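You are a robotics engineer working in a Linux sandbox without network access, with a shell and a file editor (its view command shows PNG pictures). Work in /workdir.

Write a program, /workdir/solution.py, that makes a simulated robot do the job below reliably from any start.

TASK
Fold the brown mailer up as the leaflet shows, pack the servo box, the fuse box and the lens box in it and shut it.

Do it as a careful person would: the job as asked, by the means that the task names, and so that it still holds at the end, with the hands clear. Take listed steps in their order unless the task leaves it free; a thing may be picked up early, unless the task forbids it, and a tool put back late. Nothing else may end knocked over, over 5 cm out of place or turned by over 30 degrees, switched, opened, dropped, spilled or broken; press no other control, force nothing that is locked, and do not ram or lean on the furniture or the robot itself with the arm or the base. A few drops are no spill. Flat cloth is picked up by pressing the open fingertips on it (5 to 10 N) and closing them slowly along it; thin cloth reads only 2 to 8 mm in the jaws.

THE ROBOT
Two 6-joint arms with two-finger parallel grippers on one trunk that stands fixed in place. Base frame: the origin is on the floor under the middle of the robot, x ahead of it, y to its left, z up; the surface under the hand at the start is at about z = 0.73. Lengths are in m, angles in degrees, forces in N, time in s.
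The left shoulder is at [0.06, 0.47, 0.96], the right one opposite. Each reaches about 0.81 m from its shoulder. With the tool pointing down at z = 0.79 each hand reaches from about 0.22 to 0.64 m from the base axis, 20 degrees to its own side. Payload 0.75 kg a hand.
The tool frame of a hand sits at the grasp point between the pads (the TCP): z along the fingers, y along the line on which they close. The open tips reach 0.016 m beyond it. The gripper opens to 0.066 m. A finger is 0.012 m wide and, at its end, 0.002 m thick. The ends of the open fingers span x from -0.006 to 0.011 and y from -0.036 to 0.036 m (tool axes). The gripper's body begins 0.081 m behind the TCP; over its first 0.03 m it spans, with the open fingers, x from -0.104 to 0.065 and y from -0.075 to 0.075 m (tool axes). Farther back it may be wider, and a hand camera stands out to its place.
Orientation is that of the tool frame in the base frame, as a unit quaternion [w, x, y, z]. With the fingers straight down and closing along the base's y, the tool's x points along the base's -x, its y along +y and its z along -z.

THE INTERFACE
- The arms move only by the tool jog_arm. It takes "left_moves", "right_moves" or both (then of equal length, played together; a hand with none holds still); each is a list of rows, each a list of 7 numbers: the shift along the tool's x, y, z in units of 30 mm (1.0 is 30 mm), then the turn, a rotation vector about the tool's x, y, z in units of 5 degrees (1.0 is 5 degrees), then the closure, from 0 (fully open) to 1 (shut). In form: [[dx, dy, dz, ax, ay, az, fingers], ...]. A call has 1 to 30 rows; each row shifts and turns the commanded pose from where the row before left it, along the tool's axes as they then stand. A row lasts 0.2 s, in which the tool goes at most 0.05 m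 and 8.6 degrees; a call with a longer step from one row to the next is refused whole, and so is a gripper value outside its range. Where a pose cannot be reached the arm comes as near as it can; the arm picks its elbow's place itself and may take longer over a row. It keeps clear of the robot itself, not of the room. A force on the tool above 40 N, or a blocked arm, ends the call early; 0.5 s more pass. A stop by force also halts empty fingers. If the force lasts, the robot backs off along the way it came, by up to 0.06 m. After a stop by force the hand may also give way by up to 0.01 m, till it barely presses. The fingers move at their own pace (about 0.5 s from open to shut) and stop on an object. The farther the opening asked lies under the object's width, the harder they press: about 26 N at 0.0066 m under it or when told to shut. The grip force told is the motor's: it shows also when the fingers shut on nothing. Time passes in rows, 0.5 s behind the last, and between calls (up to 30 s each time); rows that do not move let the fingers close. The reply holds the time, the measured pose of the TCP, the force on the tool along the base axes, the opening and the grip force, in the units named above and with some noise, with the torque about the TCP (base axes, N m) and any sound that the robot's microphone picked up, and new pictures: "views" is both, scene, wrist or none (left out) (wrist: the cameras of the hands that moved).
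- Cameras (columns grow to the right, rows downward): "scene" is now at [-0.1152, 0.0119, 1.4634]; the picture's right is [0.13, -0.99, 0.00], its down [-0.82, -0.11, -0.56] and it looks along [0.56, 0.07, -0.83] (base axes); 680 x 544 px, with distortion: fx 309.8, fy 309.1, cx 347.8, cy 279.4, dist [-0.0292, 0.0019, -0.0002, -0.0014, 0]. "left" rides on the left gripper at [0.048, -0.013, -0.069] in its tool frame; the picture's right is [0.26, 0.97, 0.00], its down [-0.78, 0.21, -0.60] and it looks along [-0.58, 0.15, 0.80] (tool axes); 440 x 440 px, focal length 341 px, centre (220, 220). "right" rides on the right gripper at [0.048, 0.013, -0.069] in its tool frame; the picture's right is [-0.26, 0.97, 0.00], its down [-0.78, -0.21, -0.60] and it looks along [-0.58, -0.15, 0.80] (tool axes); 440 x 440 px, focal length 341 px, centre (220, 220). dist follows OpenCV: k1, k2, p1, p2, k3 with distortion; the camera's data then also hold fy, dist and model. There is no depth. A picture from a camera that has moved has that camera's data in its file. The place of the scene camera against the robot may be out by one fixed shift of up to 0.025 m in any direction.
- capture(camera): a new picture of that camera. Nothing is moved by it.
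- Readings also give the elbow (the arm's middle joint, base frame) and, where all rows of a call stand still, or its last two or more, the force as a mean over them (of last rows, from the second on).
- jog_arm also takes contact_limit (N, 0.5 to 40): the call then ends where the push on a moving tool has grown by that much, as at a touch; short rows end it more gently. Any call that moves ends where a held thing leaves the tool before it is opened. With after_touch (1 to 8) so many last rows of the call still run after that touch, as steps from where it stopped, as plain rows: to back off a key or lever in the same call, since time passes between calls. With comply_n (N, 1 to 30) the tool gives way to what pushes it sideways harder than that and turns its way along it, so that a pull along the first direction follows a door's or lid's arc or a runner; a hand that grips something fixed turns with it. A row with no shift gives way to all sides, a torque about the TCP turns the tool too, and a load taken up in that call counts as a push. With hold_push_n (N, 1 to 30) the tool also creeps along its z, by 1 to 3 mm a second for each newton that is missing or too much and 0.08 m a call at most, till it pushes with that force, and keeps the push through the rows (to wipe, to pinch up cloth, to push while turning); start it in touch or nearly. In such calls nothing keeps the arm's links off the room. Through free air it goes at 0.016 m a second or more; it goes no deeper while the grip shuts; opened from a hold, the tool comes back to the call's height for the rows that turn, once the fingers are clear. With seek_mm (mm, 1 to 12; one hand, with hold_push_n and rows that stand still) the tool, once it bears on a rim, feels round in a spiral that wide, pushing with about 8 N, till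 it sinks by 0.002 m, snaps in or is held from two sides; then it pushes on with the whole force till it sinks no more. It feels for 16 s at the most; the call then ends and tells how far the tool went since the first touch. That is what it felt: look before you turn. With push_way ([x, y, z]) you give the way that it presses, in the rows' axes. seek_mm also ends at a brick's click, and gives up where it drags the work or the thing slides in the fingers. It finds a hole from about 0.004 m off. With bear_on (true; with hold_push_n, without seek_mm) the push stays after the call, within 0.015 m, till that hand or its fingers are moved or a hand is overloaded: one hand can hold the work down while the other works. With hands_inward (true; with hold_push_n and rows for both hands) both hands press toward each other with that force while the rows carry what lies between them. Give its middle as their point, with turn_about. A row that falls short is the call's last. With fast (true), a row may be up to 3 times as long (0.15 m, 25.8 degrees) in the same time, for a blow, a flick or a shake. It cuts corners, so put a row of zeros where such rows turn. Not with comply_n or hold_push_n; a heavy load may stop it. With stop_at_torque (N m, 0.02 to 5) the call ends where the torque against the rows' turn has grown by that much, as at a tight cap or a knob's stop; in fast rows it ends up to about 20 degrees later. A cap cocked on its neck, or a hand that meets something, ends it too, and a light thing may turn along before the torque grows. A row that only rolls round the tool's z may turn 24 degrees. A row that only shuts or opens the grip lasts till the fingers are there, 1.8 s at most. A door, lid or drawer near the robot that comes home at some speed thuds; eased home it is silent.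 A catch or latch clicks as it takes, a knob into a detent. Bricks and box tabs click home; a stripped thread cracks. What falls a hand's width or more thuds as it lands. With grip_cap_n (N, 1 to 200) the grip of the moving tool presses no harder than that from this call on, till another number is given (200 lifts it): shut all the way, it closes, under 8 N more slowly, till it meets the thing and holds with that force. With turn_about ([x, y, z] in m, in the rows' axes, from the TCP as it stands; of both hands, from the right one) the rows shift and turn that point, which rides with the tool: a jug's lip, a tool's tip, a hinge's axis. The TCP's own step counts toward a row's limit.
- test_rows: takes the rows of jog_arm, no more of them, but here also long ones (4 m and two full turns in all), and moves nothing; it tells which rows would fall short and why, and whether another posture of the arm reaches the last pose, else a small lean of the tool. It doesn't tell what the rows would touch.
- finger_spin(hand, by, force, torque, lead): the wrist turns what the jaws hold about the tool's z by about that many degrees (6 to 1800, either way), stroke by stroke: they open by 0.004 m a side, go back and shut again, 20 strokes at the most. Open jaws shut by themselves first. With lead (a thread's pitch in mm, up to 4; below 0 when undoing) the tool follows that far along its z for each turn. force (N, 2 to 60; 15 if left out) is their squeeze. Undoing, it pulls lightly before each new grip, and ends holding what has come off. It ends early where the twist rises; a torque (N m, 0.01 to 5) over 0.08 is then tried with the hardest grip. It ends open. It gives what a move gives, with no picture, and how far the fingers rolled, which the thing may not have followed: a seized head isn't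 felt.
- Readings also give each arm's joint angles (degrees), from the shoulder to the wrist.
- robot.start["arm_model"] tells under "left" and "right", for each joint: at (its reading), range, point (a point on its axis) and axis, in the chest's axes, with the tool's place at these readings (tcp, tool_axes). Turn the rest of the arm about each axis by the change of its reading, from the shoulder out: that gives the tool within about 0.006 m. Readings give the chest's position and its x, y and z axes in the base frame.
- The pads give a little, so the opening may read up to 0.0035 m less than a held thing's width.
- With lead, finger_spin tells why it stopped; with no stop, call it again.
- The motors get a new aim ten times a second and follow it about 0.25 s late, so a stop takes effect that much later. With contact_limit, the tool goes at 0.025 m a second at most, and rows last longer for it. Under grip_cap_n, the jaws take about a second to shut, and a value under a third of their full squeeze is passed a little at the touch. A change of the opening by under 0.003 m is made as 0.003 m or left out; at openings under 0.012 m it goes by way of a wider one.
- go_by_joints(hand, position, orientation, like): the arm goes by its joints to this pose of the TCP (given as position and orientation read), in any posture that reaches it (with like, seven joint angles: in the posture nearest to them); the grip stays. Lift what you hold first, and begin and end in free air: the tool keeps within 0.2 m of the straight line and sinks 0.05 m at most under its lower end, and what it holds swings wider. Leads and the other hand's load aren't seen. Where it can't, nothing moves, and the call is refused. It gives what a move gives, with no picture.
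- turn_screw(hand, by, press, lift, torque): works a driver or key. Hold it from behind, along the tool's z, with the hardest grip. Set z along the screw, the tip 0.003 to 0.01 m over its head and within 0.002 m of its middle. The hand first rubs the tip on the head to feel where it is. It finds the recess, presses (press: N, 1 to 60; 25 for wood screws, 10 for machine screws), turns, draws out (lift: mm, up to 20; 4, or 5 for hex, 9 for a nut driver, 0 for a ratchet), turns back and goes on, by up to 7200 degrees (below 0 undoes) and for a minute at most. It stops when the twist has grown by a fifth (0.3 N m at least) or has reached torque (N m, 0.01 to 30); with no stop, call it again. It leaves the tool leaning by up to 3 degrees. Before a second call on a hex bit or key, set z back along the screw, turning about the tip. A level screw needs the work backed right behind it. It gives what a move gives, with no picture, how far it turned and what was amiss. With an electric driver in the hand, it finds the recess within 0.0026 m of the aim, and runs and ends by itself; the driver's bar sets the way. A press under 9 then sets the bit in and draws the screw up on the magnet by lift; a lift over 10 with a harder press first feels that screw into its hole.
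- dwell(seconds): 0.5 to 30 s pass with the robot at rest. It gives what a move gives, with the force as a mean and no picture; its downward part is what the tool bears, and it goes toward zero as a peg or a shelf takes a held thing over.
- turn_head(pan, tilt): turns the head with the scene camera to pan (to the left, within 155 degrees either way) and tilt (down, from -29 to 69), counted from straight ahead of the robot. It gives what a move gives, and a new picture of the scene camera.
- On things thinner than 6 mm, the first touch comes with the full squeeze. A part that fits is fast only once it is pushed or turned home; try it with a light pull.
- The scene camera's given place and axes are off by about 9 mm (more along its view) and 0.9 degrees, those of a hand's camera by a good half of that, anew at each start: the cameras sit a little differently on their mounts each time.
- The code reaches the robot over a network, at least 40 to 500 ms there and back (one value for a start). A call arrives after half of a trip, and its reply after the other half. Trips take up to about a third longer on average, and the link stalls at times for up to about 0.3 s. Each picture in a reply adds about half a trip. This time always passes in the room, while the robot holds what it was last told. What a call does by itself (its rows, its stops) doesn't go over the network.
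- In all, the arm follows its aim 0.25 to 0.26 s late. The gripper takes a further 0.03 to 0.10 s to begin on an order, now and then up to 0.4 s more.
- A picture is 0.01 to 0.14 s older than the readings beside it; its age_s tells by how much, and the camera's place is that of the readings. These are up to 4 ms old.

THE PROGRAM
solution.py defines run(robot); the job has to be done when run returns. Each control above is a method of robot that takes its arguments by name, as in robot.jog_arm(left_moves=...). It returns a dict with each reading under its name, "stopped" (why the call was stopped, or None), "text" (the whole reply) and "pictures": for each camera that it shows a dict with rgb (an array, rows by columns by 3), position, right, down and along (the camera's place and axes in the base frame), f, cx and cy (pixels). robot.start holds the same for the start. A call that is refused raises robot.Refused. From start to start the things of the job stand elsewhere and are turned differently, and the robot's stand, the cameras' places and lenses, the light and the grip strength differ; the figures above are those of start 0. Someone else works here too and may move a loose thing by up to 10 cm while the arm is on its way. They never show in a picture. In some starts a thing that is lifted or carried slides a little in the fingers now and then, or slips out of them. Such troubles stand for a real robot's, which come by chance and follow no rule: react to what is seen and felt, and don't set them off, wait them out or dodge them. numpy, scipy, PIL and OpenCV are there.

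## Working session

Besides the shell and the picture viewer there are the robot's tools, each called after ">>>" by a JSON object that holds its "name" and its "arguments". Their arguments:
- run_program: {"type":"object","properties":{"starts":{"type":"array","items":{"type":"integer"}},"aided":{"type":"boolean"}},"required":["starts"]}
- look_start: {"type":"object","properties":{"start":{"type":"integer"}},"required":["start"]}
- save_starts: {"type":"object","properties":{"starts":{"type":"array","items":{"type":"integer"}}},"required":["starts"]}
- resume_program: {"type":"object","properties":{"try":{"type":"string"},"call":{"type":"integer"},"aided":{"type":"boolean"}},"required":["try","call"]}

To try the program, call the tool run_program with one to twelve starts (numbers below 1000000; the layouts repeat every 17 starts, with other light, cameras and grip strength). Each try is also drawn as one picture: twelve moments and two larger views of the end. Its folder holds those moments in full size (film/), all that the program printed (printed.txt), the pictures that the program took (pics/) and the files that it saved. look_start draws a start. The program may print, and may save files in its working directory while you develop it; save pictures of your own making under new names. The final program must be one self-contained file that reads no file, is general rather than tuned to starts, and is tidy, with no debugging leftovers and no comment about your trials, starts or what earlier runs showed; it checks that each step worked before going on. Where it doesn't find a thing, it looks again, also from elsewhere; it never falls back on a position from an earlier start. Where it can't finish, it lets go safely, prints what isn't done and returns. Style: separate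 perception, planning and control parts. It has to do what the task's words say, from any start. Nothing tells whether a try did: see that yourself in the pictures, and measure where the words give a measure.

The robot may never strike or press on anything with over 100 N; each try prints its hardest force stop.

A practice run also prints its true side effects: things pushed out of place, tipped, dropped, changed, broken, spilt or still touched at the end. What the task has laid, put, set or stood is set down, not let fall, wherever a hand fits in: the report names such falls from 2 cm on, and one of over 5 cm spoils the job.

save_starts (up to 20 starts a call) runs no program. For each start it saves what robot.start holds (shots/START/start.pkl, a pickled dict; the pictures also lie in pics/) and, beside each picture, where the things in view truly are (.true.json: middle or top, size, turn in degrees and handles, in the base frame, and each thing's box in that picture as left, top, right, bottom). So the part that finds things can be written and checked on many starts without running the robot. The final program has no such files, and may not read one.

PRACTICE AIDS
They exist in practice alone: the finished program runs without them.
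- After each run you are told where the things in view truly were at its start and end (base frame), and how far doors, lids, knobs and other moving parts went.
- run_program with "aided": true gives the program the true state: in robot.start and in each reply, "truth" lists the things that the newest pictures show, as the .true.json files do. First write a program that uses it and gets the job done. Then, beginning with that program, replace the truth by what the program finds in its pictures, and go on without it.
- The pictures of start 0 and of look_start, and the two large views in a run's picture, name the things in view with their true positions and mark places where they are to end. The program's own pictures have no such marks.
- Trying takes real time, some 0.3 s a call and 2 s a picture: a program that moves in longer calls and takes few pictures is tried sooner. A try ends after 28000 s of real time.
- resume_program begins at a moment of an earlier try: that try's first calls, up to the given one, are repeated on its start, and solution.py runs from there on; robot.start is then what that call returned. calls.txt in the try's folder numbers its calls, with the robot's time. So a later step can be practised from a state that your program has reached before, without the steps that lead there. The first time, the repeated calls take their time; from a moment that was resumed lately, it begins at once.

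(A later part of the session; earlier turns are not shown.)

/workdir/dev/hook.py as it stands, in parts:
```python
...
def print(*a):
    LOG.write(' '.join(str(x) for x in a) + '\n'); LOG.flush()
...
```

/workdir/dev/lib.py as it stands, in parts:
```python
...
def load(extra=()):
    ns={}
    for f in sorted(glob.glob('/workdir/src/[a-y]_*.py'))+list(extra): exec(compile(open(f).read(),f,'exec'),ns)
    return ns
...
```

```bash
cd /workdir; cat src/f_plan.py; sed -n 1,45p src/g_poses.py; sed -n 80,200p dev/hook.py | cut -c1-220
```

```text
# ----------------------------------------------------------------------------
# Planning
# ----------------------------------------------------------------------------

def attitude(hand, lean, pitch=0, spin=0):
    """Tool axes in the mailer's frame, from fingers down and closing along v.

    The hand leans toward its own side and pitches toward the lid; a spin of 90 degrees
    turns its camera toward its own side.
    """
    s = SIDE[hand]
    return rot(Y, pitch) @ rot(X, -s * lean) @ rot(Z, -s * spin) @ DOWN


def home(hand):
    """Where a hand waits, out of the scene camera's way."""
    return Pose(vec(0.27, SIDE[hand] * 0.40, 0.96), DOWN, 0.0)


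def above(pose, back=0.06):
    return shifted(pose, -back * pose.axes[:, 2] + Z * 0.02)


def swung(pose, pivot, axis, degrees):
    rotation = rot(axis, degrees)
    return Pose(pivot + rotation @ (pose.position - pivot), rotation @ pose.axes, pose.grip)


def off_table(pose, height=4 * MM):
    return shifted(pose, Z * max(0, TABLE + height - finger_cloud(pose)[:, 2].min()))


def between_keys(keys, at):
    """A row between those of a table of key values; `at` counts rows."""
    return [np.interp(at, range(len(keys)), column) for column in np.transpose(keys)]


def finger_cloud(pose, finger=0):
    plus, minus = both_fingers(FINGER_POINTS, FULL_OPENING * (1 - pose.grip))
    return pose.position + {1: plus, -1: minus, 0: np.vstack([plus, minus])}[finger] @ pose.axes.T


def body_cloud(pose):
    return pose.position + BODY_POINTS @ pose.axes.T


def distance_map(outline):
    """Distance (m) from an outline on a millimetre grid, with the grid's corner."""
    corner = outline[:, :2].min(0) - 40 * MM
    cells = (outline[:, 1::-1] - corner[::-1]) / MM
    outside = np.ones(tuple(np.ceil(cells.max(0)[::-1]).astype(int) + 41), np.uint8)
    cv2.fillPoly(outside, [np.round(cells).astype(np.int32)], 0)
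    return cv2.distanceTransform(outside, cv2.DIST_L2, 5) * MM, corner


PANEL_DISTANCE = {name: distance_map(panel.outline) for name, panel in PANELS.items()}


def beside_panel(name, flat):
    """How far points in flat coordinates lie beside a panel's outline (40 mm at most)."""
    distance, corner = PANEL_DISTANCE[name]
    cells = np.clip(np.round((flat[:, :2] - corner) / MM).astype(int), 0, np.array(distance.shape) - 1)
    return distance[cells[:, 0], cells[:, 1]]


def panel_gap(frames, name, points):
    flat = (points - frames[name][1]) @ frames[name][0]
    return np.hypot(beside_panel(name, flat), flat[:, 2] - CARD / 2).min() - CARD / 2


JOINT_RANGE = np.radians([(-170, 170), (-100, 68), (22, 160), (-165, 165), (8, 122), (-170, 170)])
CLEARANCE = 14 * MM
LEAFLET_SLOPE = 0.2


def reachable_joints(hand, pose):
    q = upright_joints(hand, pose.position, pose.axes)
    return q if q is not None and np.all((q > JOINT_RANGE[:, 0]) & (q < JOINT_RANGE[:, 1])) else None


def arm_cloud(hand, joints, grip):
    """Points on the fingers, the hand and the forearm."""
    position, axes, pivots, directions = chain(hand, joints)
    pose = Pose(position, axes, grip)
    ring = 35 * MM * np.array([directions[2], -directions[2], *(s * np.cross(*directions[2:4]) for s in (1, -1))])
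    forearm = (np.linspace(pivots[2], pivots[3], 16)[:, None] + ring).reshape(-1, 3)
    return np.vstack([finger_cloud(pose)[::4], body_cloud(pose), forearm])


def box_cloud(box):
    length, width, height = BOX_SIZE[box.name] / MM
    corners = box_corners((-length / 2, -width / 2, 0), (length / 2, width / 2, height))
    return box.place + surface_points(corners, 5 * MM) @ rot(Z, box.yaw).T


def room_gap(bay, points):
    """How far points stay from the robot's plate, the leaflets and the things in the next bay.

    The bay's clearings are places where a box was seen, so that nothing else stands there.
    """
    x, y, height = (points - Z * TABLE).T

    def corner(beside, over):
        return np.hypot(np.maximum(beside, 0), np.maximum(over, 0)).min()

    to_leaflet, to_line = bay.far + LEAFLET_SLOPE * height - x, bay.left - y
    for place in bay.clearings:
        to_line[np.hypot(x - place[0], y - place[1]) < 0.08] = 0.1
    return min(corner(x - PLATE_FRONT, height + TABLE - PLATE_TOP) - 8 * MM, to_leaflet.min(),
               corner(to_leaflet - 0.06, to_line + 0.01),
               corner(to_line + 0.035, height - 0.075), corner(to_line + 0.13, height - 0.11))


def panel_outlines(frames):
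    return {name: PANELS[name].outline @ rotation.T + shift for name, (rotation, shift) in frames.items()}


class Obstacles:
    """What a hand keeps clear of: the mailer, the bay's bounds, and `others`, points on boxes and the other arm.

    `load` holds points on what the hand carries, in the tool's frame.
    """

    def __init__(self, hand, frames, bay, others, load=()):
        self.hand, self.frames, self.bay = hand, frames, bay
        self.raised = [name for name, outline in panel_outlines(frames).items() if outline[:, 2].max() > TABLE + 6 * MM]
        self.others, self.load = cKDTree(np.reshape(others, (-1, 3))), np.reshape(load, (-1, 3))

    def gap(self, joints, grip, table=True):
        position, axes = chain(self.hand, joints)[:2]
        points = np.vstack([arm_cloud(self.hand, joints, grip), position + self.load @ axes.T])
        return min(points[:, 2].min() - TABLE - CARD if table else np.inf, room_gap(self.bay, points),
                   self.others.query(points[::2], distance_upper_bound=0.06)[0].min(),
                   *(panel_gap(self.frames, name, points) for name in self.raised))

    def room_at(self, pose, table=True):
        """The gap at a pose; below zero where the arm cannot reach it."""
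        joints = reachable_joints(self.hand, pose)
        return -1.0 if joints is None else self.gap(joints, pose.grip, table)


def joint_line(start, end, step=np.radians(6)):
    return np.linspace(start, end, 2 + int(np.abs(end - start).max() / step))[1:]


def waypoints(belief, hand):
    """Places beside, before and over the mailer through which a hand may travel."""
    places = ((-10, 230, 190), (-60, 230, 120), (-50, 130, 130), (-40, 40, 130), (-60, 330, 200), (100, 260, 200),
              (130, 260, 90))
    return [belief.point(u, SIDE[hand] * v, z) for u, v, z in places] + [home(hand).position]


def plan_route(obstacles, start, goal, places):
    """Poses that lead from one pose to another through free air, by way of some of the given places."""
    hand = obstacles.hand
    ends = [upright_joints(hand, pose.position, pose.axes) for pose in (start, goal)]
    if ends[0] is None or ends[1] is None:
        raise NoWay(f"the {hand} arm cannot reach {np.round(goal.position, 3)}")
    stops = [shifted(pose, Z * lift) for pose in (start, goal) for lift in (0.025, 0.06, 0.12)]
    stops += [shifted(pose, -0.04 * pose.axes[:, 2]) for pose in (start, goal)]
    stops += [Pose(place, axes, goal.grip) for place in places for axes in (start.axes, goal.axes, DOWN)]
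    nodes = ends + [q for q in (reachable_joints(hand, stop) for stop in stops) if q is not None]
    grip = min(start.grip, goal.grip)
    gaps = [min(obstacles.gap(q, grip), 1.5 * CLEARANCE) for q in nodes]
    places = [chain(hand, q)[0] for q in nodes]

    def cost(a, b):
        return 0.05 + np.linalg.norm(places[a] - places[b]) + 0.08 * np.abs(nodes[a] - nodes[b]).max()

    def free(a, b):
        line = joint_line(nodes[a], nodes[b], np.radians(2))
        slack = 0.5 * MM * np.arange(len(line)) - MM
        needed = np.minimum(CLEARANCE, np.minimum(gaps[a] + slack, gaps[b] + slack[::-1]))
        return all(obstacles.gap(q, grip) >= need for q, need in zip(line[:-1], needed))

    queue, done = [(0.0, 0.0, [0])], {k for k in range(2, len(nodes)) if gaps[k] < CLEARANCE}
    while queue:
        _, spent, route = heapq.heappop(queue)
        last = route[-1]
        if last in done or (len(route) > 1 and not free(route[-2], last)):
            continue
        if last == 1:
            return [Pose(*chain(hand, q)[:2], goal.grip)
                    for a, b in zip(route, route[1:]) for q in joint_line(nodes[a], nodes[b])]
        done.add(last)
        for k in set(range(len(nodes))) - done:
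            heapq.heappush(queue, (spent + cost(last, k) + cost(k, 1), spent + cost(last, k), route + [k]))
    raise NoWay(f"no free way for the {hand} hand")


CALIBRATION_VIEWS = (  # lean, pitch, spin, the point looked at (u, v), distance
    (15, 20, 0, (120, 30), 0.3), (35, 0, -20, (130, 60), 0.2), (5, 0, 40, (40, 70), 0.26),
    (0, 0, 90, (60, 40), 0.3), (5, -15, 150, (30, 100), 0.24), (0, -20, 100, (140, 90), 0.18))
WORKING_VIEWS = (
    (25, 0, -90, (60, 60), 0.22), (50, 0, 0, (40, 90), 0.18), (45, 0, 90, (40, 130), 0.17),
    (5, -24, 180, (20, 70), 0.17))


def line_of_sight(hand):
    """Where a hand's camera looks, in the tool's frame."""
    return vec(-0.58, 0.15 * SIDE[hand], 0.80)


def camera_pose(hand, target, distance, axes):
    """The pose from which a hand's camera looks straight at a target."""
    return Pose(target - axes @ (vec(48, -13 * SIDE[hand], -69) * MM + distance * line_of_sight(hand)), axes, 0.0)


def vantage_near(obstacles, target, distance, lean, pitch, spin, room=0.04):
    """A free pose for looking at a target, with an attitude as near as may be to the given one, or None."""
    changes = sorted(itertools.product(range(-20, 50, 10), range(-30, 31, 10)), key=lambda change: np.hypot(*change))
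    poses = (camera_pose(obstacles.hand, target, distance, attitude(obstacles.hand, lean + a, pitch + b, spin))
             for a, b in changes)
    return next((pose for pose in poses if obstacles.room_at(pose) > room), None)


def best_vantages(belief, obstacles, view, hinges, earlier):
    """Free poses for the camera of `view`, first those that would tell most about some hinges and the mailer's place.

    They see the hinges from other sides than the `earlier` views did.
    """
    hand = view.name
    target = np.mean([belief.middle(name) for name in hinges], 0)
    sights = [unit(target - belief.camera(other).position) for other in earlier]
    weights = np.zeros(len(belief.x))
    weights[POSE], weights[[FOLD[name] for name in hinges]] = (10, 10, 1), 1
    rated = []
    for *angles, distance in itertools.product((0, 25, 50), (-25, 0, 25), (-90, 0, 90, 170), (0.17, 0.26)):
        pose = camera_pose(hand, target, distance, belief.axes @ attitude(hand, *angles))
        if all(sight @ pose.axes @ line_of_sight(hand) < 0.85 for sight in sights) and obstacles.room_at(pose) > 0.03:
            joints = reachable_joints(hand, pose) - belief.x[ZEROS[hand]]
            imagined = view.imagined({**view.joints, hand: joints}, {**view.opening, hand: FULL_OPENING})
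            effort = 1 + 0.08 * np.abs(joints - view.joints[hand]).max()
            rated.append((effort * spreads_after(belief, imagined) @ weights, pose))
    return [pose for _, pose in sorted(rated, key=lambda item: item[0])]


def pushing_pose(belief, hinge, angle, spot, axes, grip=1.0, finger=0, panel=None, folds=None):
    """The pose whose fingers hold a hinge at an angle by bearing on a panel's outer face.

    The fingertip is near `spot` (flat u, v in mm); where the finger's flank would meet the panel first,
    the hand stands back by that much.
    """
    panel = panel or hinge
    rotation, shift = belief.frames({**(folds or {}), hinge: angle})[panel]
    pose = at_tip(rotation @ vec(*spot, 0) * MM + shift, axes, grip, finger)
    flat = (finger_cloud(pose, finger) - shift) @ rotation
    intrusion = flat[beside_panel(panel, flat) < 1.5 * MM, 2].max(initial=0)
    return pose._replace(position=pose.position - intrusion * rotation[:, 2])


def inner_normal(belief, panel, folds):
    return belief.frames(folds)[panel][0][:, 2]


def anchor_pose(belief, hand):
    """Both open fingers on a flat side wall, which keeps the blank from sliding and from turning."""
    u = np.clip(284 - belief.point(0, SIDE[hand] * 180, 0)[0] / MM, 0, 38)
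    return at_tip(belief.point(u, SIDE[hand] * 151, 5), belief.axes @ attitude(hand, 32, 0, -90), grip_for(min(66, 104 - 2 * u)))


TowHold = namedtuple("TowHold", "panel u v angles")


def towing_pose(belief, hand, hold):
    """The fingertips together on a flat panel; the hand's attitude does not follow the mailer's."""
    return at_tip(belief.point(hold.u, SIDE[hand] * hold.v, 5), attitude(hand, *hold.angles), 0.94)


def carried(pose, start, end):
    """Where a hand that grips the mailer goes when that goes from one place to another."""
    return shifted(swung(pose, vec(*start[:2], 0), Z, np.degrees(end[2] - start[2])), vec(*(end - start)[:2], 0))


def towed(pose, start, end):
    """Where a hand goes when the spot under its fingertips goes with the mailer from one place to another."""
    spot = (pose.position + pose.axes @ TIP - vec(*start[:2], 0)) * (1, 1, 0)
    return shifted(pose, vec(*(end - start)[:2], 0) + turn(Z, end[2] - start[2]) @ spot - spot)


Skills.look = logged_look
_sight = Boxes.sight_box
def logged_sight(self, hand, name, near):
    ok = _sight(self, hand, name, near); t = next((t for n, t in Dev.truth.items() if n.startswith(name)), None); text = ''
    if ok: box = self.boxes[name]; text = f"{fmt(1000*box.place[:2])},{box.yaw:.0f}"
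    if t: text += f" true {fmt(1000*vec(*t['centre']))},{t['yaw']:.0f}" + (f" tilt {t['tilt']:.0f}" if t.get('tilt', 0) > 1 else '')
    print(f"#{Dev.calls} SIGHT {tag()} {hand} {name} {ok} {text}")
    return ok
Boxes.sight_box = logged_sight
def checkpoint(job, name):
    rig = job.rig
    arms = {h: dict(a.__dict__, goal=tuple(a.goal), command=tuple(a.command)) for h, a in rig.arms.items()}
    views = {c: dict(v.__dict__, rgb=v.rgb.shape, smooth=None) for c, v in job.last_views.items()}
    extra = {k: v for k, v in job.__dict__.items() if k not in ('rig', 'belief', 'bay', 'boxes', 'last_views')}
    pickle.dump(dict(time=rig.reply['time'], calls=Dev.calls, step=Dev.step, truth=Dev.truth, belief=rig.belief.__dict__, arms=arms, clicks=rig.clicks, views=views, extra=extra,
                     bay=job.bay and tuple(job.bay), boxes={n: tuple(b) for n, b in job.boxes.items()}), open(f'state_{Dev.calls}.pkl', 'wb'))
    print(f"== {Dev.calls} t={rig.reply['time']:.0f} {name}", true_text())
class Abort(Exception): pass
Dev.tries = {}; Dev.first = 0; BUDGET = 1100; RETRIES = 2
_ensure = Skills.ensure
def checked_ensure(self, aim, done, act, *a, **kw):
    def main():
        Dev.tries[aim] = Dev.tries.get(aim, 0) + 1
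        checkpoint(self, aim)
        if Dev.calls - Dev.first > BUDGET or (Dev.tries[aim] > RETRIES and not aim.startswith(('move', 'tow', 'fold the back part', 'pack'))): raise Abort(aim)
        act()
    return _ensure(self, aim, done, main, *a, **kw)
Skills.ensure = checked_ensure
def begin(robot):
    job = Job(robot); rig = job.rig
    if STATES and robot.start['time'] > 1:
        s = pickle.loads(zlib.decompress(base64.b64decode(STATES[min(STATES, key=lambda t: abs(t - robot.start['time']))])))
        Dev.calls, Dev.truth, Dev.step, rig.clicks = s['calls'], s['truth'], s['step'], s['clicks']; rig.belief.__dict__.update(s['belief']); job.__dict__.update(s['extra'])
        for h, a in s['arms'].items(): rig.arms[h].__dict__.update(a, goal=Pose(*a['goal']), command=Pose(*a['command']))
        job.bay = s['bay'] and Bay(*s['bay']); job.boxes = {n: Box(*b) for n, b in s['boxes'].items()}
        for c, v in s['views'].items():
            job.last_views[c] = View.__new__(View); job.last_views[c].__dict__.update(v, rgb=np.zeros(v['rgb'], np.uint8))
    absorb(robot.start); Dev.first = Dev.calls
    return job
def run(robot):
    job = Dev.job = begin(robot); steps = job.steps(); result = 'DONE'
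    try:
        for Dev.step in range(Dev.step, min(UPTO, len(steps))):
            checkpoint(job, 'STEP ' + steps[Dev.step][0]); steps[Dev.step][1]()
        Dev.step += 1; checkpoint(job, 'END')
        if UPTO >= len(steps): job.let_go()
    except (Failure, Abort) as failure:
        result = f'STOPPED in {steps[min(Dev.step, len(steps) - 1)][0]}: {failure}'
    except Exception:
        print(traceback.format_exc()); result = 'CRASH'
    print('RESULT', result, f"t={job.rig.reply['time']:.0f} cpu={_time.process_time():.0f}", true_text()); _print(result)
    pickle.dump(Dev.log, open('log.pkl', 'wb'))
_move = Rig.move
def logged_move(self, paths, *a, **kw):
    if self.belief.spread(POSE)[0] < 0.02 and NEAR:
        fr = self.belief.frames(); up = [n for n in PANELS if fr[n][0][2, 2] < 0.95]; low = {}
        fine = subdivide({h: [self.goal(h)] + list(p) for h, p in paths.items()}, 0.02, 10)
        for h, path in fine.items():
            o = OTHER[h]; tree = cKDTree(body_cloud(fine[o][-1] if o in fine else self.goal(o)))
            for p in path:
                B = body_cloud(p); g = {short(n): panel_gap(fr, n, B) for n in up}
                g['table'] = B[:, 2].min() - TABLE; g['hand'] = tree.query(B[::3], distance_upper_bound=0.03)[0].min()
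                g['plate'] = np.hypot(np.maximum(B[:, 0] - 0.18, 0), np.maximum(B[:, 2] - 0.83, 0)).min()
                for k, v in g.items(): low[h[0] + ':' + k] = min(low.get(h[0] + ':' + k, 1), v)
        bad = [f'{k}={1000*v:.0f}' for k, v in low.items() if v < 0.004]
        if bad: print('   near', *bad)
    return _move(self, paths, *a, **kw)
Rig.move = logged_move
NEAR = True
CHEAT = False
```

```bash
cd /workdir; sed -n 215,440p src/n_job.py; grep -n -A8 -E 'def at_tip|def grip_for|^class Failure|^class NoWay|^TIP' src/*.py
```

```text
        def act():
            if not self.rig.pressing(OTHER[hand]):
                self.go_home(hand)
                self.keep_in_place(OTHER[hand])
            with self.folding({ear: (88, 8), wall: (66, 5)}):
                self.bend(hand, ear, 150 if wall == "front" else 157, lambda angle: ear_push_pose(self.belief, hand, wall, angle), ear, 2.0, 10)
            self.measure(hand, [ear, wall])

        self.reach_fold(ear, least, act)

    def turn_ears(self):
        for hand, wall in itertools.product((self.lead, self.helper), ("back", "front")):
            self.turn_ear(hand, wall)

    def lies_low(self, hand):
        return self.belief.fold(hand + " outer") < 28

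    def fold_first_side(self):
        def lift():
            for hand, wall in itertools.product((self.lead, self.helper), ("back", "front")):
                self.turn_ear(hand, wall, 70)
            self.put_in_place()
            self.bear_on(self.helper, lambda: floor_hold_pose(self.belief, self.helper), 14)
            self.lift_wall(self.lead)

        self.lock_side(self.lead, lift, self.stand_walls)

    def fold_second_side(self):
        def lift():
            self.clamp(self.lead)
            for wall in ("back", "front"):
                self.turn_ear(self.helper, wall, 82)
            self.put_in_place()
            self.clamp(self.lead)
            self.lift_wall(self.helper)

        self.lock_side(self.helper, lift, self.clamp)

    def lock_side(self, hand, lift, steady):
        """Folds a side wall, while the other hand steadies the mailer, till both its tabs are heard to click home."""
        clicks = self.rig.clicks

        def locked():
            return self.rig.clicks >= clicks + 2

        def act():
            if self.lies_low(hand):
                lift()
            with self.folding({"front": (UPRIGHT, 2), "back": (UPRIGHT, 2)}):
                steady(OTHER[hand])
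                self.fold_wall(hand)
                if not locked():
                    raise Failure("the wall's tabs have not caught")

        self.ensure(f"lock the {hand} wall", locked, act, tries=5)
        self.belief.settle(locked_folds(hand))
        self.let_go()

    def stand_walls(self, hand):
        """Holds front and back wall upright, and the mailer down, by bearing on the two ears of a side."""
        rig, walls = self.rig, ("front", "back")
        ears = {ear: (self.belief.fold(ear) - 3, 4) for ear in side_ears(hand)}

        def standing():
            return vec(*map(self.belief.fold, walls))

        def pose(angles):
            return shifted(ear_span_pose(landed, hand, angles, start), offset)

        self.approach(hand, lambda: shifted(ear_span_pose(self.belief, hand, standing(), standing()), 8 * MM * Z), back=0.01)
        landed, start, offset = self.belief.copy(), standing(), -rig.lag(hand) * (1, 1, 0)
        rig.go(hand, pose(start), step=0.004)
        rig.press(hand, 14)
        asked, change = start, UPRIGHT + vec(3, -1) - start
        for tolerance in (2.5, 2.5, 3, 4):
            with self.folding({**ears, "front": (UPRIGHT, 5), "back": (UPRIGHT, 5)}):
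                rig.go(hand, *map(pose, np.linspace(asked, asked + change, 2 + int(np.abs(change).max() / 2))), hold=3)
            self.measure(OTHER[hand], walls, least=1)
            asked, change = asked + change, UPRIGHT - standing()
            if np.abs(change).max() < tolerance:
                return
            if np.abs(change).max() > 15:
                break
        raise Failure("the front and back walls do not stand upright")

    def fold_wall(self, hand):
        """Rolls a half-raised side wall over the ears and presses its tabs home; else it springs back."""
        def start():
            pose, normal = wall_pose(self.belief, hand, rolling_keys(self.belief, hand)[0])
            return shifted(pose, -8 * MM * normal)

        self.approach(hand, start, back=0.04)
        sprung_back = dict(zip(wall_hinges(hand), ((48, 10), (35, 25), (35, 15))))
        with self.folding({**sprung_back, **{ear: (90, 4) for ear in side_ears(hand)}}):
            self.roll_wall(hand, rolling_keys(self.belief, hand))
            self.pinch_wall(hand)
            self.lock_wall(hand)

    def roll_wall(self, hand, keys):
        """Where the finger bears too near the hinge to fold the wall's top, it takes a new hold higher up."""
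        rig, outward = self.rig, SIDE[hand] * self.belief.axes @ Y
        first_rise = -np.clip(0.7 * rig.lag(hand)[2], -2 * MM, 5 * MM)
        rig.land(hand, shifted(wall_pose(self.belief, hand, keys[0])[0], first_rise * Z))
        self.push_wall(hand, keys, 0, 1, first_rise, hold=1)
        for rise in first_rise + vec(0, 3, 6) * MM:
            self.push_wall(hand, keys, 1, 3.5, rise, hold=1)
            if rig.lag(hand) @ outward < 7.5 * MM:
                return self.push_wall(hand, keys, 3.5, len(keys) - 1, rise, hold=1)
            self.push_wall(hand, keys, 3.5, 1, rise)
        raise Failure("the wall's top does not give way")

    def push_wall(self, hand, keys, start, end, rise=0, hold=0):
        """Takes the finger that bears on a side wall between two rows of key values, in the first rows higher by `rise`.

        It pushes square to where the card is at the beginning of each stage, so as not to slip toward the hinge.
        """
        def pose(at):
            pose, normal = wall_pose(self.belief, hand, between_keys(keys, at))
            return shifted(pose, Z * np.interp(at, (3.5, 5), (rise, 0))), normal

        stages = np.linspace(start, end, 1 + int(2 * abs(end - start)))
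        for first, last in zip(stages, stages[1:]):
            self.rig.exert(hand, between_keys(keys, last)[-1] * pose(min(first, last))[1], at=TIP + 0.018 * SIDE[hand] * Y)
            self.rig.go(hand, *(pose(at)[0] for at in np.linspace(first, last, 5)[1:]), step=0.008, hold=hold)

    def lift_wall(self, hand):
        def start():
            return wall_pose(self.belief, hand, lifting_keys(self.belief, hand)[0])[0]

        self.approach(hand, lambda: shifted(start(), 0.014 * SIDE[hand] * self.belief.axes @ Y), back=0)
        keys = lifting_keys(self.belief, hand)
        with self.folding(dict(zip(wall_hinges(hand), ((50, 8), (keys[0, 1] + 2, 4), (keys[0, 2] + 5, 6))))):
            self.rig.go(hand, start(), step=0.008)
            self.push_wall(hand, keys, 0, len(keys) - 1)
        self.retire(hand, 0.04)
        self.measure(hand, wall_hinges(hand), least=1)
        if self.lies_low(hand):
            raise Failure("the wall has not come up")

    def pinch_wall(self, hand):
        """Pinches a rolled wall together, which brings its tabs over their slots."""
        def pinch(opening):
            return wall_pinch_pose(self.belief, hand, opening)

        self.rig.exert(hand, 2 * Z)
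        self.rig.go(hand, *map(pinch, (28, 22)), step=0.003)
        self.rig.go(hand, pinch(18)._replace(grip=1.0), hold=1)
        self.rig.go(hand, pinch(9.4)._replace(grip=1.0), step=0.003, hold=3)
        for pull in (3, 6):
            if self.rig.opening(hand) > 10.5 * MM:
                self.rig.exert(hand, pull * (Z + SIDE[hand] * self.belief.axes @ Y))
                self.rig.go(hand, self.rig.goal(hand), hold=5)
        if not 5 * MM < self.rig.opening(hand) < 12 * MM:
            raise Failure("the wall has not rolled over")
        self.rig.press(hand, 10)

    def lock_wall(self, hand):
        """Presses a pinched wall down, first by letting the jaws slide along its faces and then from the top."""
        rig = self.rig
        for force, hold in ((18, 3), (28, 3), (34, 12), (8, 3)):
            rig.exert(hand, -force * Z)
            rig.go(hand, rig.goal(hand), hold=hold, grip_cap_n=17)
        rig.exert(hand, 0)
        rig.grip(hand, grip_for(30), **FREE_GRIP)
        rig.back_out(hand, 0.07, step=0.015)
        rig.go(hand, over_wall_pose(self.belief, hand, 0, 87.5, 76, 2.5), hold=2)
        rig.land(hand, over_wall_pose(self.belief, hand, 0, 87.5, 64, 2.5))
        rig.press(hand, 22)
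        rig.wait(1)
        rig.press(hand, 0)
        rig.shift(hand, 0.015 * Z)

    def clamp(self, hand):
        """Holds the mailer by a locked side wall."""
        if not self.rig.grips(hand):
            self.approach(hand, lambda: over_wall_pose(self.belief, hand, 10, 89.7, 75, 26), back=0.01)
            self.rig.land(hand, over_wall_pose(self.belief, hand, 10, 89.7, 35, 26), step=0.015)
            self.rig.grip(hand, 1.0, hold=4)
            self.rig.press(hand, 8)

    def drag(self, place):
        """Slides the mailer to a place by the side wall that was locked first."""
        rig, hand = self.rig, self.lead
        self.go_home(self.helper)
        self.clamp(hand)
        rig.press(hand, 0)
        end = carried(rig.goal(hand), self.belief.x[POSE], place)
        self.belief.reset(POSE, place, (6 * MM, 6 * MM, 0.05))
        rig.go(hand, end, step=0.008, step_angle=2, hold=2)
        rig.press(hand, 8)
        self.look(hand)

    def pack(self, name):
        def act():
            plan = best_transfer(self.grasps(name), slot(self.belief, name), self.both_obstacles(without=name), True)
            if plan:
                self.transfer(name, *plan, inside=True)
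            else:
                self.park([name], Zones(swept_room(self.belief, self.belief.x[POSE])))

        self.ensure(f"pack the {name} box", lambda: is_packed(self.belief, self.box(name)), act, tries=6)

    def pack_boxes(self):
        self.look(slip=2 * MM)
        self.put_in_place()
        for name in SLOTS:
            self.pack(name)

    def hold_inside(self, hand):
        """Holds the mailer down by the packed box on the hand's side."""
        def pose():
            return inside_hold_pose(self.belief, hand, self.boxes["fuse" if hand == "left" else "servo"])

        if not self.rig.pressing(hand):
            self.go_home(OTHER[hand])
            self.travel(hand, shifted(pose(), 8 * MM * Z - 0.085 * pose().axes[:, 2]))
            self.rig.go(hand, shifted(pose(), 8 * MM * Z))
            self.rig.land(hand, pose())
            self.rig.press(hand, 15)

    def leave_inside(self, hand):
        if self.rig.pressing(hand):
            self.rig.exert(hand, 0)
            self.rig.shift(hand, 5 * MM * Z)
            self.rig.back_out(hand, 0.085)

src/a_geom.py:27:class Failure(Exception):
src/a_geom.py-28-    """A step that cannot be completed."""
src/a_geom.py-29-
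src/a_geom.py-30-
src/a_geom.py:31:class NoWay(Failure):
src/a_geom.py-32-    """A move that cannot be planned; nothing has moved."""
src/a_geom.py-33-
src/a_geom.py-34-
src/a_geom.py-35-def vec(*values):
src/a_geom.py-36-    return np.array(values, float)
src/a_geom.py-37-
src/a_geom.py-38-
src/a_geom.py-39-def unit(vectors):
--
src/a_geom.py:142:TIP = vec(1.5, 0, 17) * MM
src/a_geom.py-143-FULL_OPENING = 0.066
src/a_geom.py-144-FINGER = np.vstack([box_corners((x0, y0, z), (x1, y1, z))[::2] for z, x0, x1, y0, y1 in (
src/a_geom.py-145-    (17, -4, 7.5, 0, 1.5), (-33, -19, 23, 5, 25), (-52, -26, 32, 7, 28), (-72, -17, 20, 8, 28))])
src/a_geom.py-146-HAND_BODY = [box_corners((-20, -75, -95), (22, 75, -71)), box_corners((-42, -22, -130), (32, 22, -92)),
src/a_geom.py-147-             box_corners((-36, -36, -215), (36, 36, -130)), box_corners((-104, -24, -134), (-42, 24, -92)),
src/a_geom.py-148-             box_corners((43, -25, -89), (65, 25, -68))]
src/a_geom.py-149-FINGER_POINTS = surface_points(FINGER, 3 * MM)
src/a_geom.py-150-BODY_POINTS = np.vstack([surface_points(part, 8 * MM) for part in HAND_BODY])
--
src/a_geom.py:160:def grip_for(millimetres):
src/a_geom.py-161-    """The closure that leaves the jaws this far open."""
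src/a_geom.py-162-    return float(np.clip(1 - millimetres * MM / FULL_OPENING, 0, 1))
src/a_geom.py-163-
src/a_geom.py-164-
src/a_geom.py:165:def at_tip(point, axes, grip=1.0, finger=0):
src/a_geom.py-166-    """The pose that puts a fingertip at a point; finger is +1 or -1 along the tool's y, 0 for between."""
src/a_geom.py-167-    return Pose(point - axes @ (TIP + Y * finger * FULL_OPENING / 2 * (1 - grip)), axes, grip)
src/a_geom.py-168-
src/a_geom.py-169-
src/a_geom.py-170-def shifted(pose, by):
src/a_geom.py-171-    return pose._replace(position=pose.position + by)
```

```bash
cd /workdir; grep -n -E '\.frames\b[^(]|Obstacles\(|\.raised' src/*.py; grep -n -A12 -E 'def leeway|def knows|def expect|def loosen|def unsettle|def doubt|def reset' src/c_belief.py | head -90; python3 - <<'X'
import json,numpy as np
c=json.load(open('runs/105_start129/pics/074_right.json')); print({k:v for k,v in c.items()})
p=np.array(c['position']);r,d,a=map(np.array,(c['right'],c['down'],c['along']))
for px in ((1445-1120,345),(1330-1120,405),(1190-1120,10)):
    ray=a+r*(px[0]-220)/c['f']+d*(px[1]-220)/c['f']; t=(0.73-p[2])/ray[2]; print(px,p+t*ray)
X
```

```text
src/f_plan.py:126:        self.hand, self.frames, self.bay = hand, frames, bay
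src/f_plan.py:127:        self.raised = [name for name, outline in panel_outlines(frames).items() if outline[:, 2].max() > TABLE + 6 * MM]
src/f_plan.py:135:                   *(panel_gap(self.frames, name, points) for name in self.raised))
src/m_skills.py:58:        return Obstacles(hand, (belief or self.belief).frames(), self.bay, np.vstack(clouds), load)
95:    def reset(self, index, value, spread):
96-        self.x[index] = value
97-        self.cov[index, :] = 0
98-        self.cov[:, index] = 0
99-        self.loosen(index, spread)
100-
101:    def loosen(self, index, spread):
102-        extra = np.zeros(len(self.x))
103-        extra[index] = np.square(spread)
104-        self.cov += np.diag(extra)
105-
106-    def spread(self, index):
107-        return np.sqrt(np.diag(self.cov)[index])
108-
109:    def expect(self, name, degrees, spread):
110-        if name not in self.settled:
111-            self.reset(FOLD[name], np.radians(degrees), np.radians(spread))
112-
113-    def settle(self, folds):
114-        """Takes some hinges to be locked at given angles from now on."""
115-        for name, angle in folds.items():
116-            self.expect(name, angle, 1)
117-        self.settled |= set(folds)
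118-
119:    def leeway(self, name):
120-        return np.degrees(self.spread(FOLD[name]))
121-
122:    def knows(self, name):
123-        return self.leeway(name) < 3.5
124-
125:    def doubt(self, name, spread):
126-        if name not in self.settled:
127-            self.loosen(FOLD[name], np.radians(spread))
128-
129:    def unsettle(self, slip, creep):
130-        """Allows for the mailer having slipped (m) and for its raised folds having crept (degrees)."""
131-        self.loosen(POSE, (slip, slip, slip / 0.12))
132-        for name in HINGES:
133-            if any(self.fold(hinge) > 4 for hinge in lineage(name)):
134-                self.doubt(name, creep)
135-
136-    def adopt(self, other):
137-        self.x, self.cov = other.x.copy(), other.cov.copy()
138-
139-    def end_calibration(self):
140-        """Holds the robot's errors fixed from now on; what is left of them is put down to the single pictures."""
141-        self.reset(CALIBRATION, self.x[CALIBRATION], 1e-5)
{'position': [0.294, -0.4168, 0.9298], 'right': [-0.6575, -0.6863, -0.3108], 'down': [-0.749, 0.5507, 0.3685], 'along': [-0.0818, 0.4751, -0.8762], 'f': 341.1, 'cx': 220.0, 'cy': 220.0, 'age_s': 0.033}
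(325, 345) [ 0.16061176 -0.30562292  0.73      ]
(210, 405) [ 0.15363253 -0.17906834  0.73      ]
(70, 10) [ 0.43220362 -0.32627294  0.73      ]
```

```bash
cd /workdir; python3 - <<'X'
import glob,pickle
for d in sorted(glob.glob('runs/105*')):
    s=pickle.load(open(sorted(glob.glob(d+'/state_*.pkl'),key=lambda p:int(p.split('_')[-1][:-4]))[3],'rb'))
    print(d,[round(float(x),3) for x in s['bay'][:3]], s['truth']['measuring glass']['centre'])
X
sed -n 1,60p src/h_layout.py; cat dev/dry.py | head -60 | cut -c1-200
```

```text
runs/105_start113 [-0.182, 0.45, 0.599] [0.355, 0.53, 0.763]
runs/105_start121 [-0.326, 0.303, 0.605] [0.355, 0.38, 0.763]
runs/105_start129 [-0.335, 0.294, 0.596] [0.355, 0.38, 0.763]
runs/105_start213 [-0.278, 0.348, 0.605] [0.355, 0.43, 0.763]
runs/105_start48 [-0.227, 0.402, 0.653] [0.405, 0.48, 0.763]
runs/105_start49 [-0.221, 0.408, 0.56] [0.305, 0.48, 0.763]
runs/105_start50 [-0.326, 0.3, 0.602] [0.355, 0.38, 0.763]
runs/105_start51 [-0.23, 0.399, 0.647] [0.405, 0.48, 0.763]
runs/105_start52 [-0.326, 0.303, 0.608] [0.355, 0.38, 0.763]
runs/105_start53 [-0.326, 0.303, 0.608] [0.355, 0.38, 0.763]
runs/105_start54 [-0.278, 0.351, 0.602] [0.355, 0.43, 0.763]
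runs/105_start55 [-0.281, 0.351, 0.656] [0.405, 0.43, 0.763]


def work_places(bay):
    """Where the mailer is to lie (x, y, yaw): while it is flat, and once its back wall is up.

    That is a little to one side, since the hand on that side has to reach right across it.
    """
    y = np.clip(0.02 if bay.right > -0.3 else -0.02, bay.right + 0.245, bay.left - 0.33)
    return vec(min(0.28, bay.far - 0.29), y, 0), vec(0.38, y, 0)


def hand_for(y):
    return "left" if y > 0 else "right"


def supposed(belief, place, folds=()):
    """The belief with the mailer at another place and, where given, with other folds."""
    other = belief.copy()
    other.x[POSE] = place
    for name in folds:
        other.x[FOLD[name]] = np.radians(folds[name])
    return other


def lies_at(belief, place, distance, degrees):
    off = belief.x[POSE] - place
    return np.hypot(*off[:2]) < distance and abs(off[2]) < np.radians(degrees)


def tow_holds(belief, hand):
    spots = [(hand + " outer", 0, 135), (hand + " outer", 40, 135), (hand + " outer", 20, 132), (hand + " outer", 0, 122),
             (hand + " back ear", 86, 118), (hand + " wing", 175, 105), ("lid", 190, 55), ("back", 86, 55), ("floor", 0, 55)]
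    return [TowHold(*spot, angles) for spot in spots if all(abs(belief.fold(name)) < 4 for name in lineage(spot[0]))
            for angles in ((32, 0, -90), (25, 0, 0), (15, 15, 90), (25, 25, -90), (15, -15, 90), (20, 10, 0))]


def tow_plan(belief, obstacles_with, place):
    """A hold on the mailer for each hand, and how far toward a place they can tow it."""
    def poses(hand, hold):
        return [above(towing_pose(belief, hand, hold))] + [towing_pose(step, hand, hold) for step in way]

    def fits(hand, hold):
        return all(around[hand].room_at(pose, table=False) > 7 * MM
                   for around, pose in zip(obstacles[:1] + obstacles, poses(hand, hold)))

    def apart(holds):
        return all(cKDTree(body_cloud(left)).query(body_cloud(right))[0].min() > 0.03
                   for left, right in zip(*map(poses, SIDE, holds)))

    start = belief.x[POSE]
    for share in (1, 0.5, 0.25):
        way = [supposed(belief, start + k * share * (place - start)) for k in (0, 0.25, 0.5, 0.75, 1)]
        obstacles = [obstacles_with(belief=step) for step in way]
        options = [[hold for hold in tow_holds(belief, hand) if fits(hand, hold)] for hand in SIDE]
        for holds in itertools.product(*options):
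            if apart(holds):
                return dict(zip(SIDE, holds)), way[-1].x[POSE]
    raise NoWay("the hands cannot reach the mailer to tow it")


"""Kinematic dry run: no pictures, folds as expected."""
import sys; sys.path.insert(0,'/workdir/dev')
from lib import *
import lib
NS=Job.__init__.__globals__
BAYS={}; QUICK='-q' in sys.argv; sys.argv=[a for a in sys.argv if a!='-q']
class Refused(Exception): pass
class Fake:
    Refused=Refused
    def __init__(s,start):
        s.start=pickle.load(open(f'/workdir/shots/{start}/start.pkl','rb')); s.n=0; s.t=0
        s.cmd={h:Pose(*read_pose(s.start,h),0.0) for h in SIDE}; s.q={h:read_joints(s.start,h) for h in SIDE}; s.width={h:None for h in SIDE}
    def reply(s):
        s.n+=1; r=dict(stopped=None,text='')
        for h in SIDE:
            q=s.q[h]; tool,axes,piv,d=chain(h,q); sag=SAG_PER_METRE*(d*np.cross(tool-0.12*axes[:,2]-piv,-Z)).sum(1); q=q+sag
            p,a=chain(h,q)[:2]; x,y,z,w=Rotation.from_matrix(a).as_quat(); k=-SIDE[h]; j=np.degrees(q)
            r.update({h+'_wrist_torque':np.zeros(3),h+'_position':p,h+'_orientation':(w,x,y,z),h+'_joint angles':[k*j[0],j[1],0,j[2],k*j[3],j[4],k*j[5]],h+'_gripper_width':0.055 if s.cmd[h].grip==1 an
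        return r
    def jog_arm(s,**kw):
        for h in SIDE:
            for row in kw.get(h+'_moves',[]):
                c=s.cmd[h]; s.cmd[h]=Pose(c.position+c.axes@vec(*row[:3])*0.03,c.axes@from_rotvec(np.radians(vec(*row[3:6])*5)),row[6]); s.t+=0.2
                q=inverse_kinematics(h,*s.cmd[h][:2],s.q[h])
                if q is None: raise Failure('OUT OF REACH')
                if np.abs(q-s.q[h]).max()>np.radians(25) or np.any(np.abs(q)>np.radians([175,105,165,178,128,178])): s.warn=getattr(s,'warn',0)+1; s.warn<4 and print('   joints',h,where(),np.degrees(q
                s.q[h]=q
        s.t+=0.7; return s.reply()
    def go_by_joints(s,hand,position,orientation,**kw):
        w,x,y,z=orientation; s.cmd[hand]=Pose(vec(*position),Rotation.from_quat([x,y,z,w]).as_matrix(),s.cmd[hand].grip); s.q[hand]=upright_joints(hand,*s.cmd[hand][:2]); return s.reply()
    def dwell(s,seconds): s.t+=seconds; return s.reply()
def where():
    f=sys._getframe(); out=[]
    while f:
        if isinstance(f.f_locals.get('self'),Job) and f.f_code.co_name not in('ensure','reach_fold','<lambda>','act'): out.append(f.f_code.co_name)
        f=f.f_back
    return '/'.join(out[::-1][-3:])
class Dry(Job):
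    def setup(s,start,bay,rng=None):
        T={t['name']:t for t in json.load(open(f'/workdir/shots/{start}/pics/000_scene.true.json'))['things']}
        m=T['brown mailer']; s.belief.reset(POSE,vec(*m['centre'][:2],np.radians(m['yaw']+90)),1e-3); s.bay=bay
        s.belief.reset(CALIBRATION,0,1e-4)
        s.true={n:Box(n,vec(*T[n+' box']['centre'][:2],TABLE),T[n+' box']['yaw']) for n in BOX_SIZE}
        for c in ('scene','left','right'): s.last_views[c]=View(c,s.rig.reply)
        for h in SIDE: s.rig.jump(h,home(h))
        s.log=[]
    def get_bearings(s): s.calibrate(CALIBRATION_VIEWS)
    def look(s,*h,slip=0,earlier=()):
        for k in FOLD.values(): s.belief.reset(k,s.belief.x[k],0.01 if s.belief.x[k] else 1e-4)
        s.belief.reset(POSE,s.belief.x[POSE],1e-3)
        for c in h: s.last_views[c]=s.last_views[c].imagined({k:read_joints(s.rig.reply,k) for k in SIDE},{k:s.rig.opening(k) for k in SIDE})
        return Outcome(0,s.belief,set(),set())
    def find_box(s,name):
        if not s.inspect(name,s.true[name].place): raise Failure('cannot inspect '+name)
    def sight_box(s,hand,name,near): s.boxes[name]=s.true[name]; return True
    def check_boxes(s,names): [s.box(n) for n in names]
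    def measure(s,hand,hinges,least=2):
        if QUICK: s.look()
        else: super().measure(hand,hinges,least)
    def holds(s,h,w): return True
```

```bash
cd /workdir; grep -H -A9 -E 'SIGHT \S*pick \w+ \w+ False' runs/{09,10}*/log.txt | grep SIGHT | grep -v 105_start129 | cut -c6-170 | head -60
```

```text
091_start0/log.txt:#65 SIGHT park/transfer/pick right servo False  true 453,-100,739,-20
091_start0/log.txt-#70 SIGHT pick/find_box/inspect right servo True 449,-99,160 true 453,-100,739,-20
091_start0/log.txt-#73 SIGHT park/transfer/pick right servo True 450,-100,159 true 453,-100,739,-20
091_start16/log.txt:#600 SIGHT pack/transfer/pick right servo False  true 498,-226,739,-180
091_start16/log.txt-#605 SIGHT pick/find_box/inspect right servo True 499,-225,0 true 498,-226,739,-180
091_start16/log.txt-#608 SIGHT pack/transfer/pick right servo True 499,-225,0 true 498,-226,739,-180
092_start3/log.txt:#597 SIGHT pack/transfer/pick right servo False  true 259,-214,739,-180
092_start3/log.txt-#601 SIGHT pick/find_box/inspect right servo True 255,-215,0 true 259,-214,739,-180
092_start3/log.txt-#603 SIGHT pack/transfer/pick right servo True 256,-215,0 true 259,-214,739,-180
092_start9/log.txt:#64 SIGHT park/transfer/pick right servo False  true 285,-161,739,-172
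092_start9/log.txt-#68 SIGHT pick/find_box/inspect right servo True 289,-161,8 true 285,-161,739,-172
092_start9/log.txt-#70 SIGHT park/transfer/pick right servo True 289,-160,8 true 285,-161,739,-172
100_start30/log.txt:#64 SIGHT park/transfer/pick right servo False  true 243,-230,739,-112
100_start30/log.txt-#68 SIGHT pick/find_box/inspect right servo True 244,-231,68 true 243,-230,739,-112
100_start30/log.txt-#71 SIGHT park/transfer/pick right servo True 243,-231,69 true 243,-230,739,-112
101_start33/log.txt:#610 SIGHT pack/transfer/pick left fuse False  true 297,337,739,-48
101_start33/log.txt-#614 SIGHT pick/find_box/inspect left fuse True 296,339,132 true 297,337,739,-48
101_start33/log.txt-#616 SIGHT park/transfer/pick left fuse True 296,339,132 true 297,337,739,-48
102_start28/log.txt:#66 SIGHT park/transfer/pick right servo False  true 320,-51,739,-30
102_start28/log.txt-#71 SIGHT pick/find_box/inspect right servo True 318,-52,150 true 320,-51,739,-30
102_start28/log.txt-#73 SIGHT park/transfer/pick right servo True 320,-51,150 true 320,-51,739,-30
```

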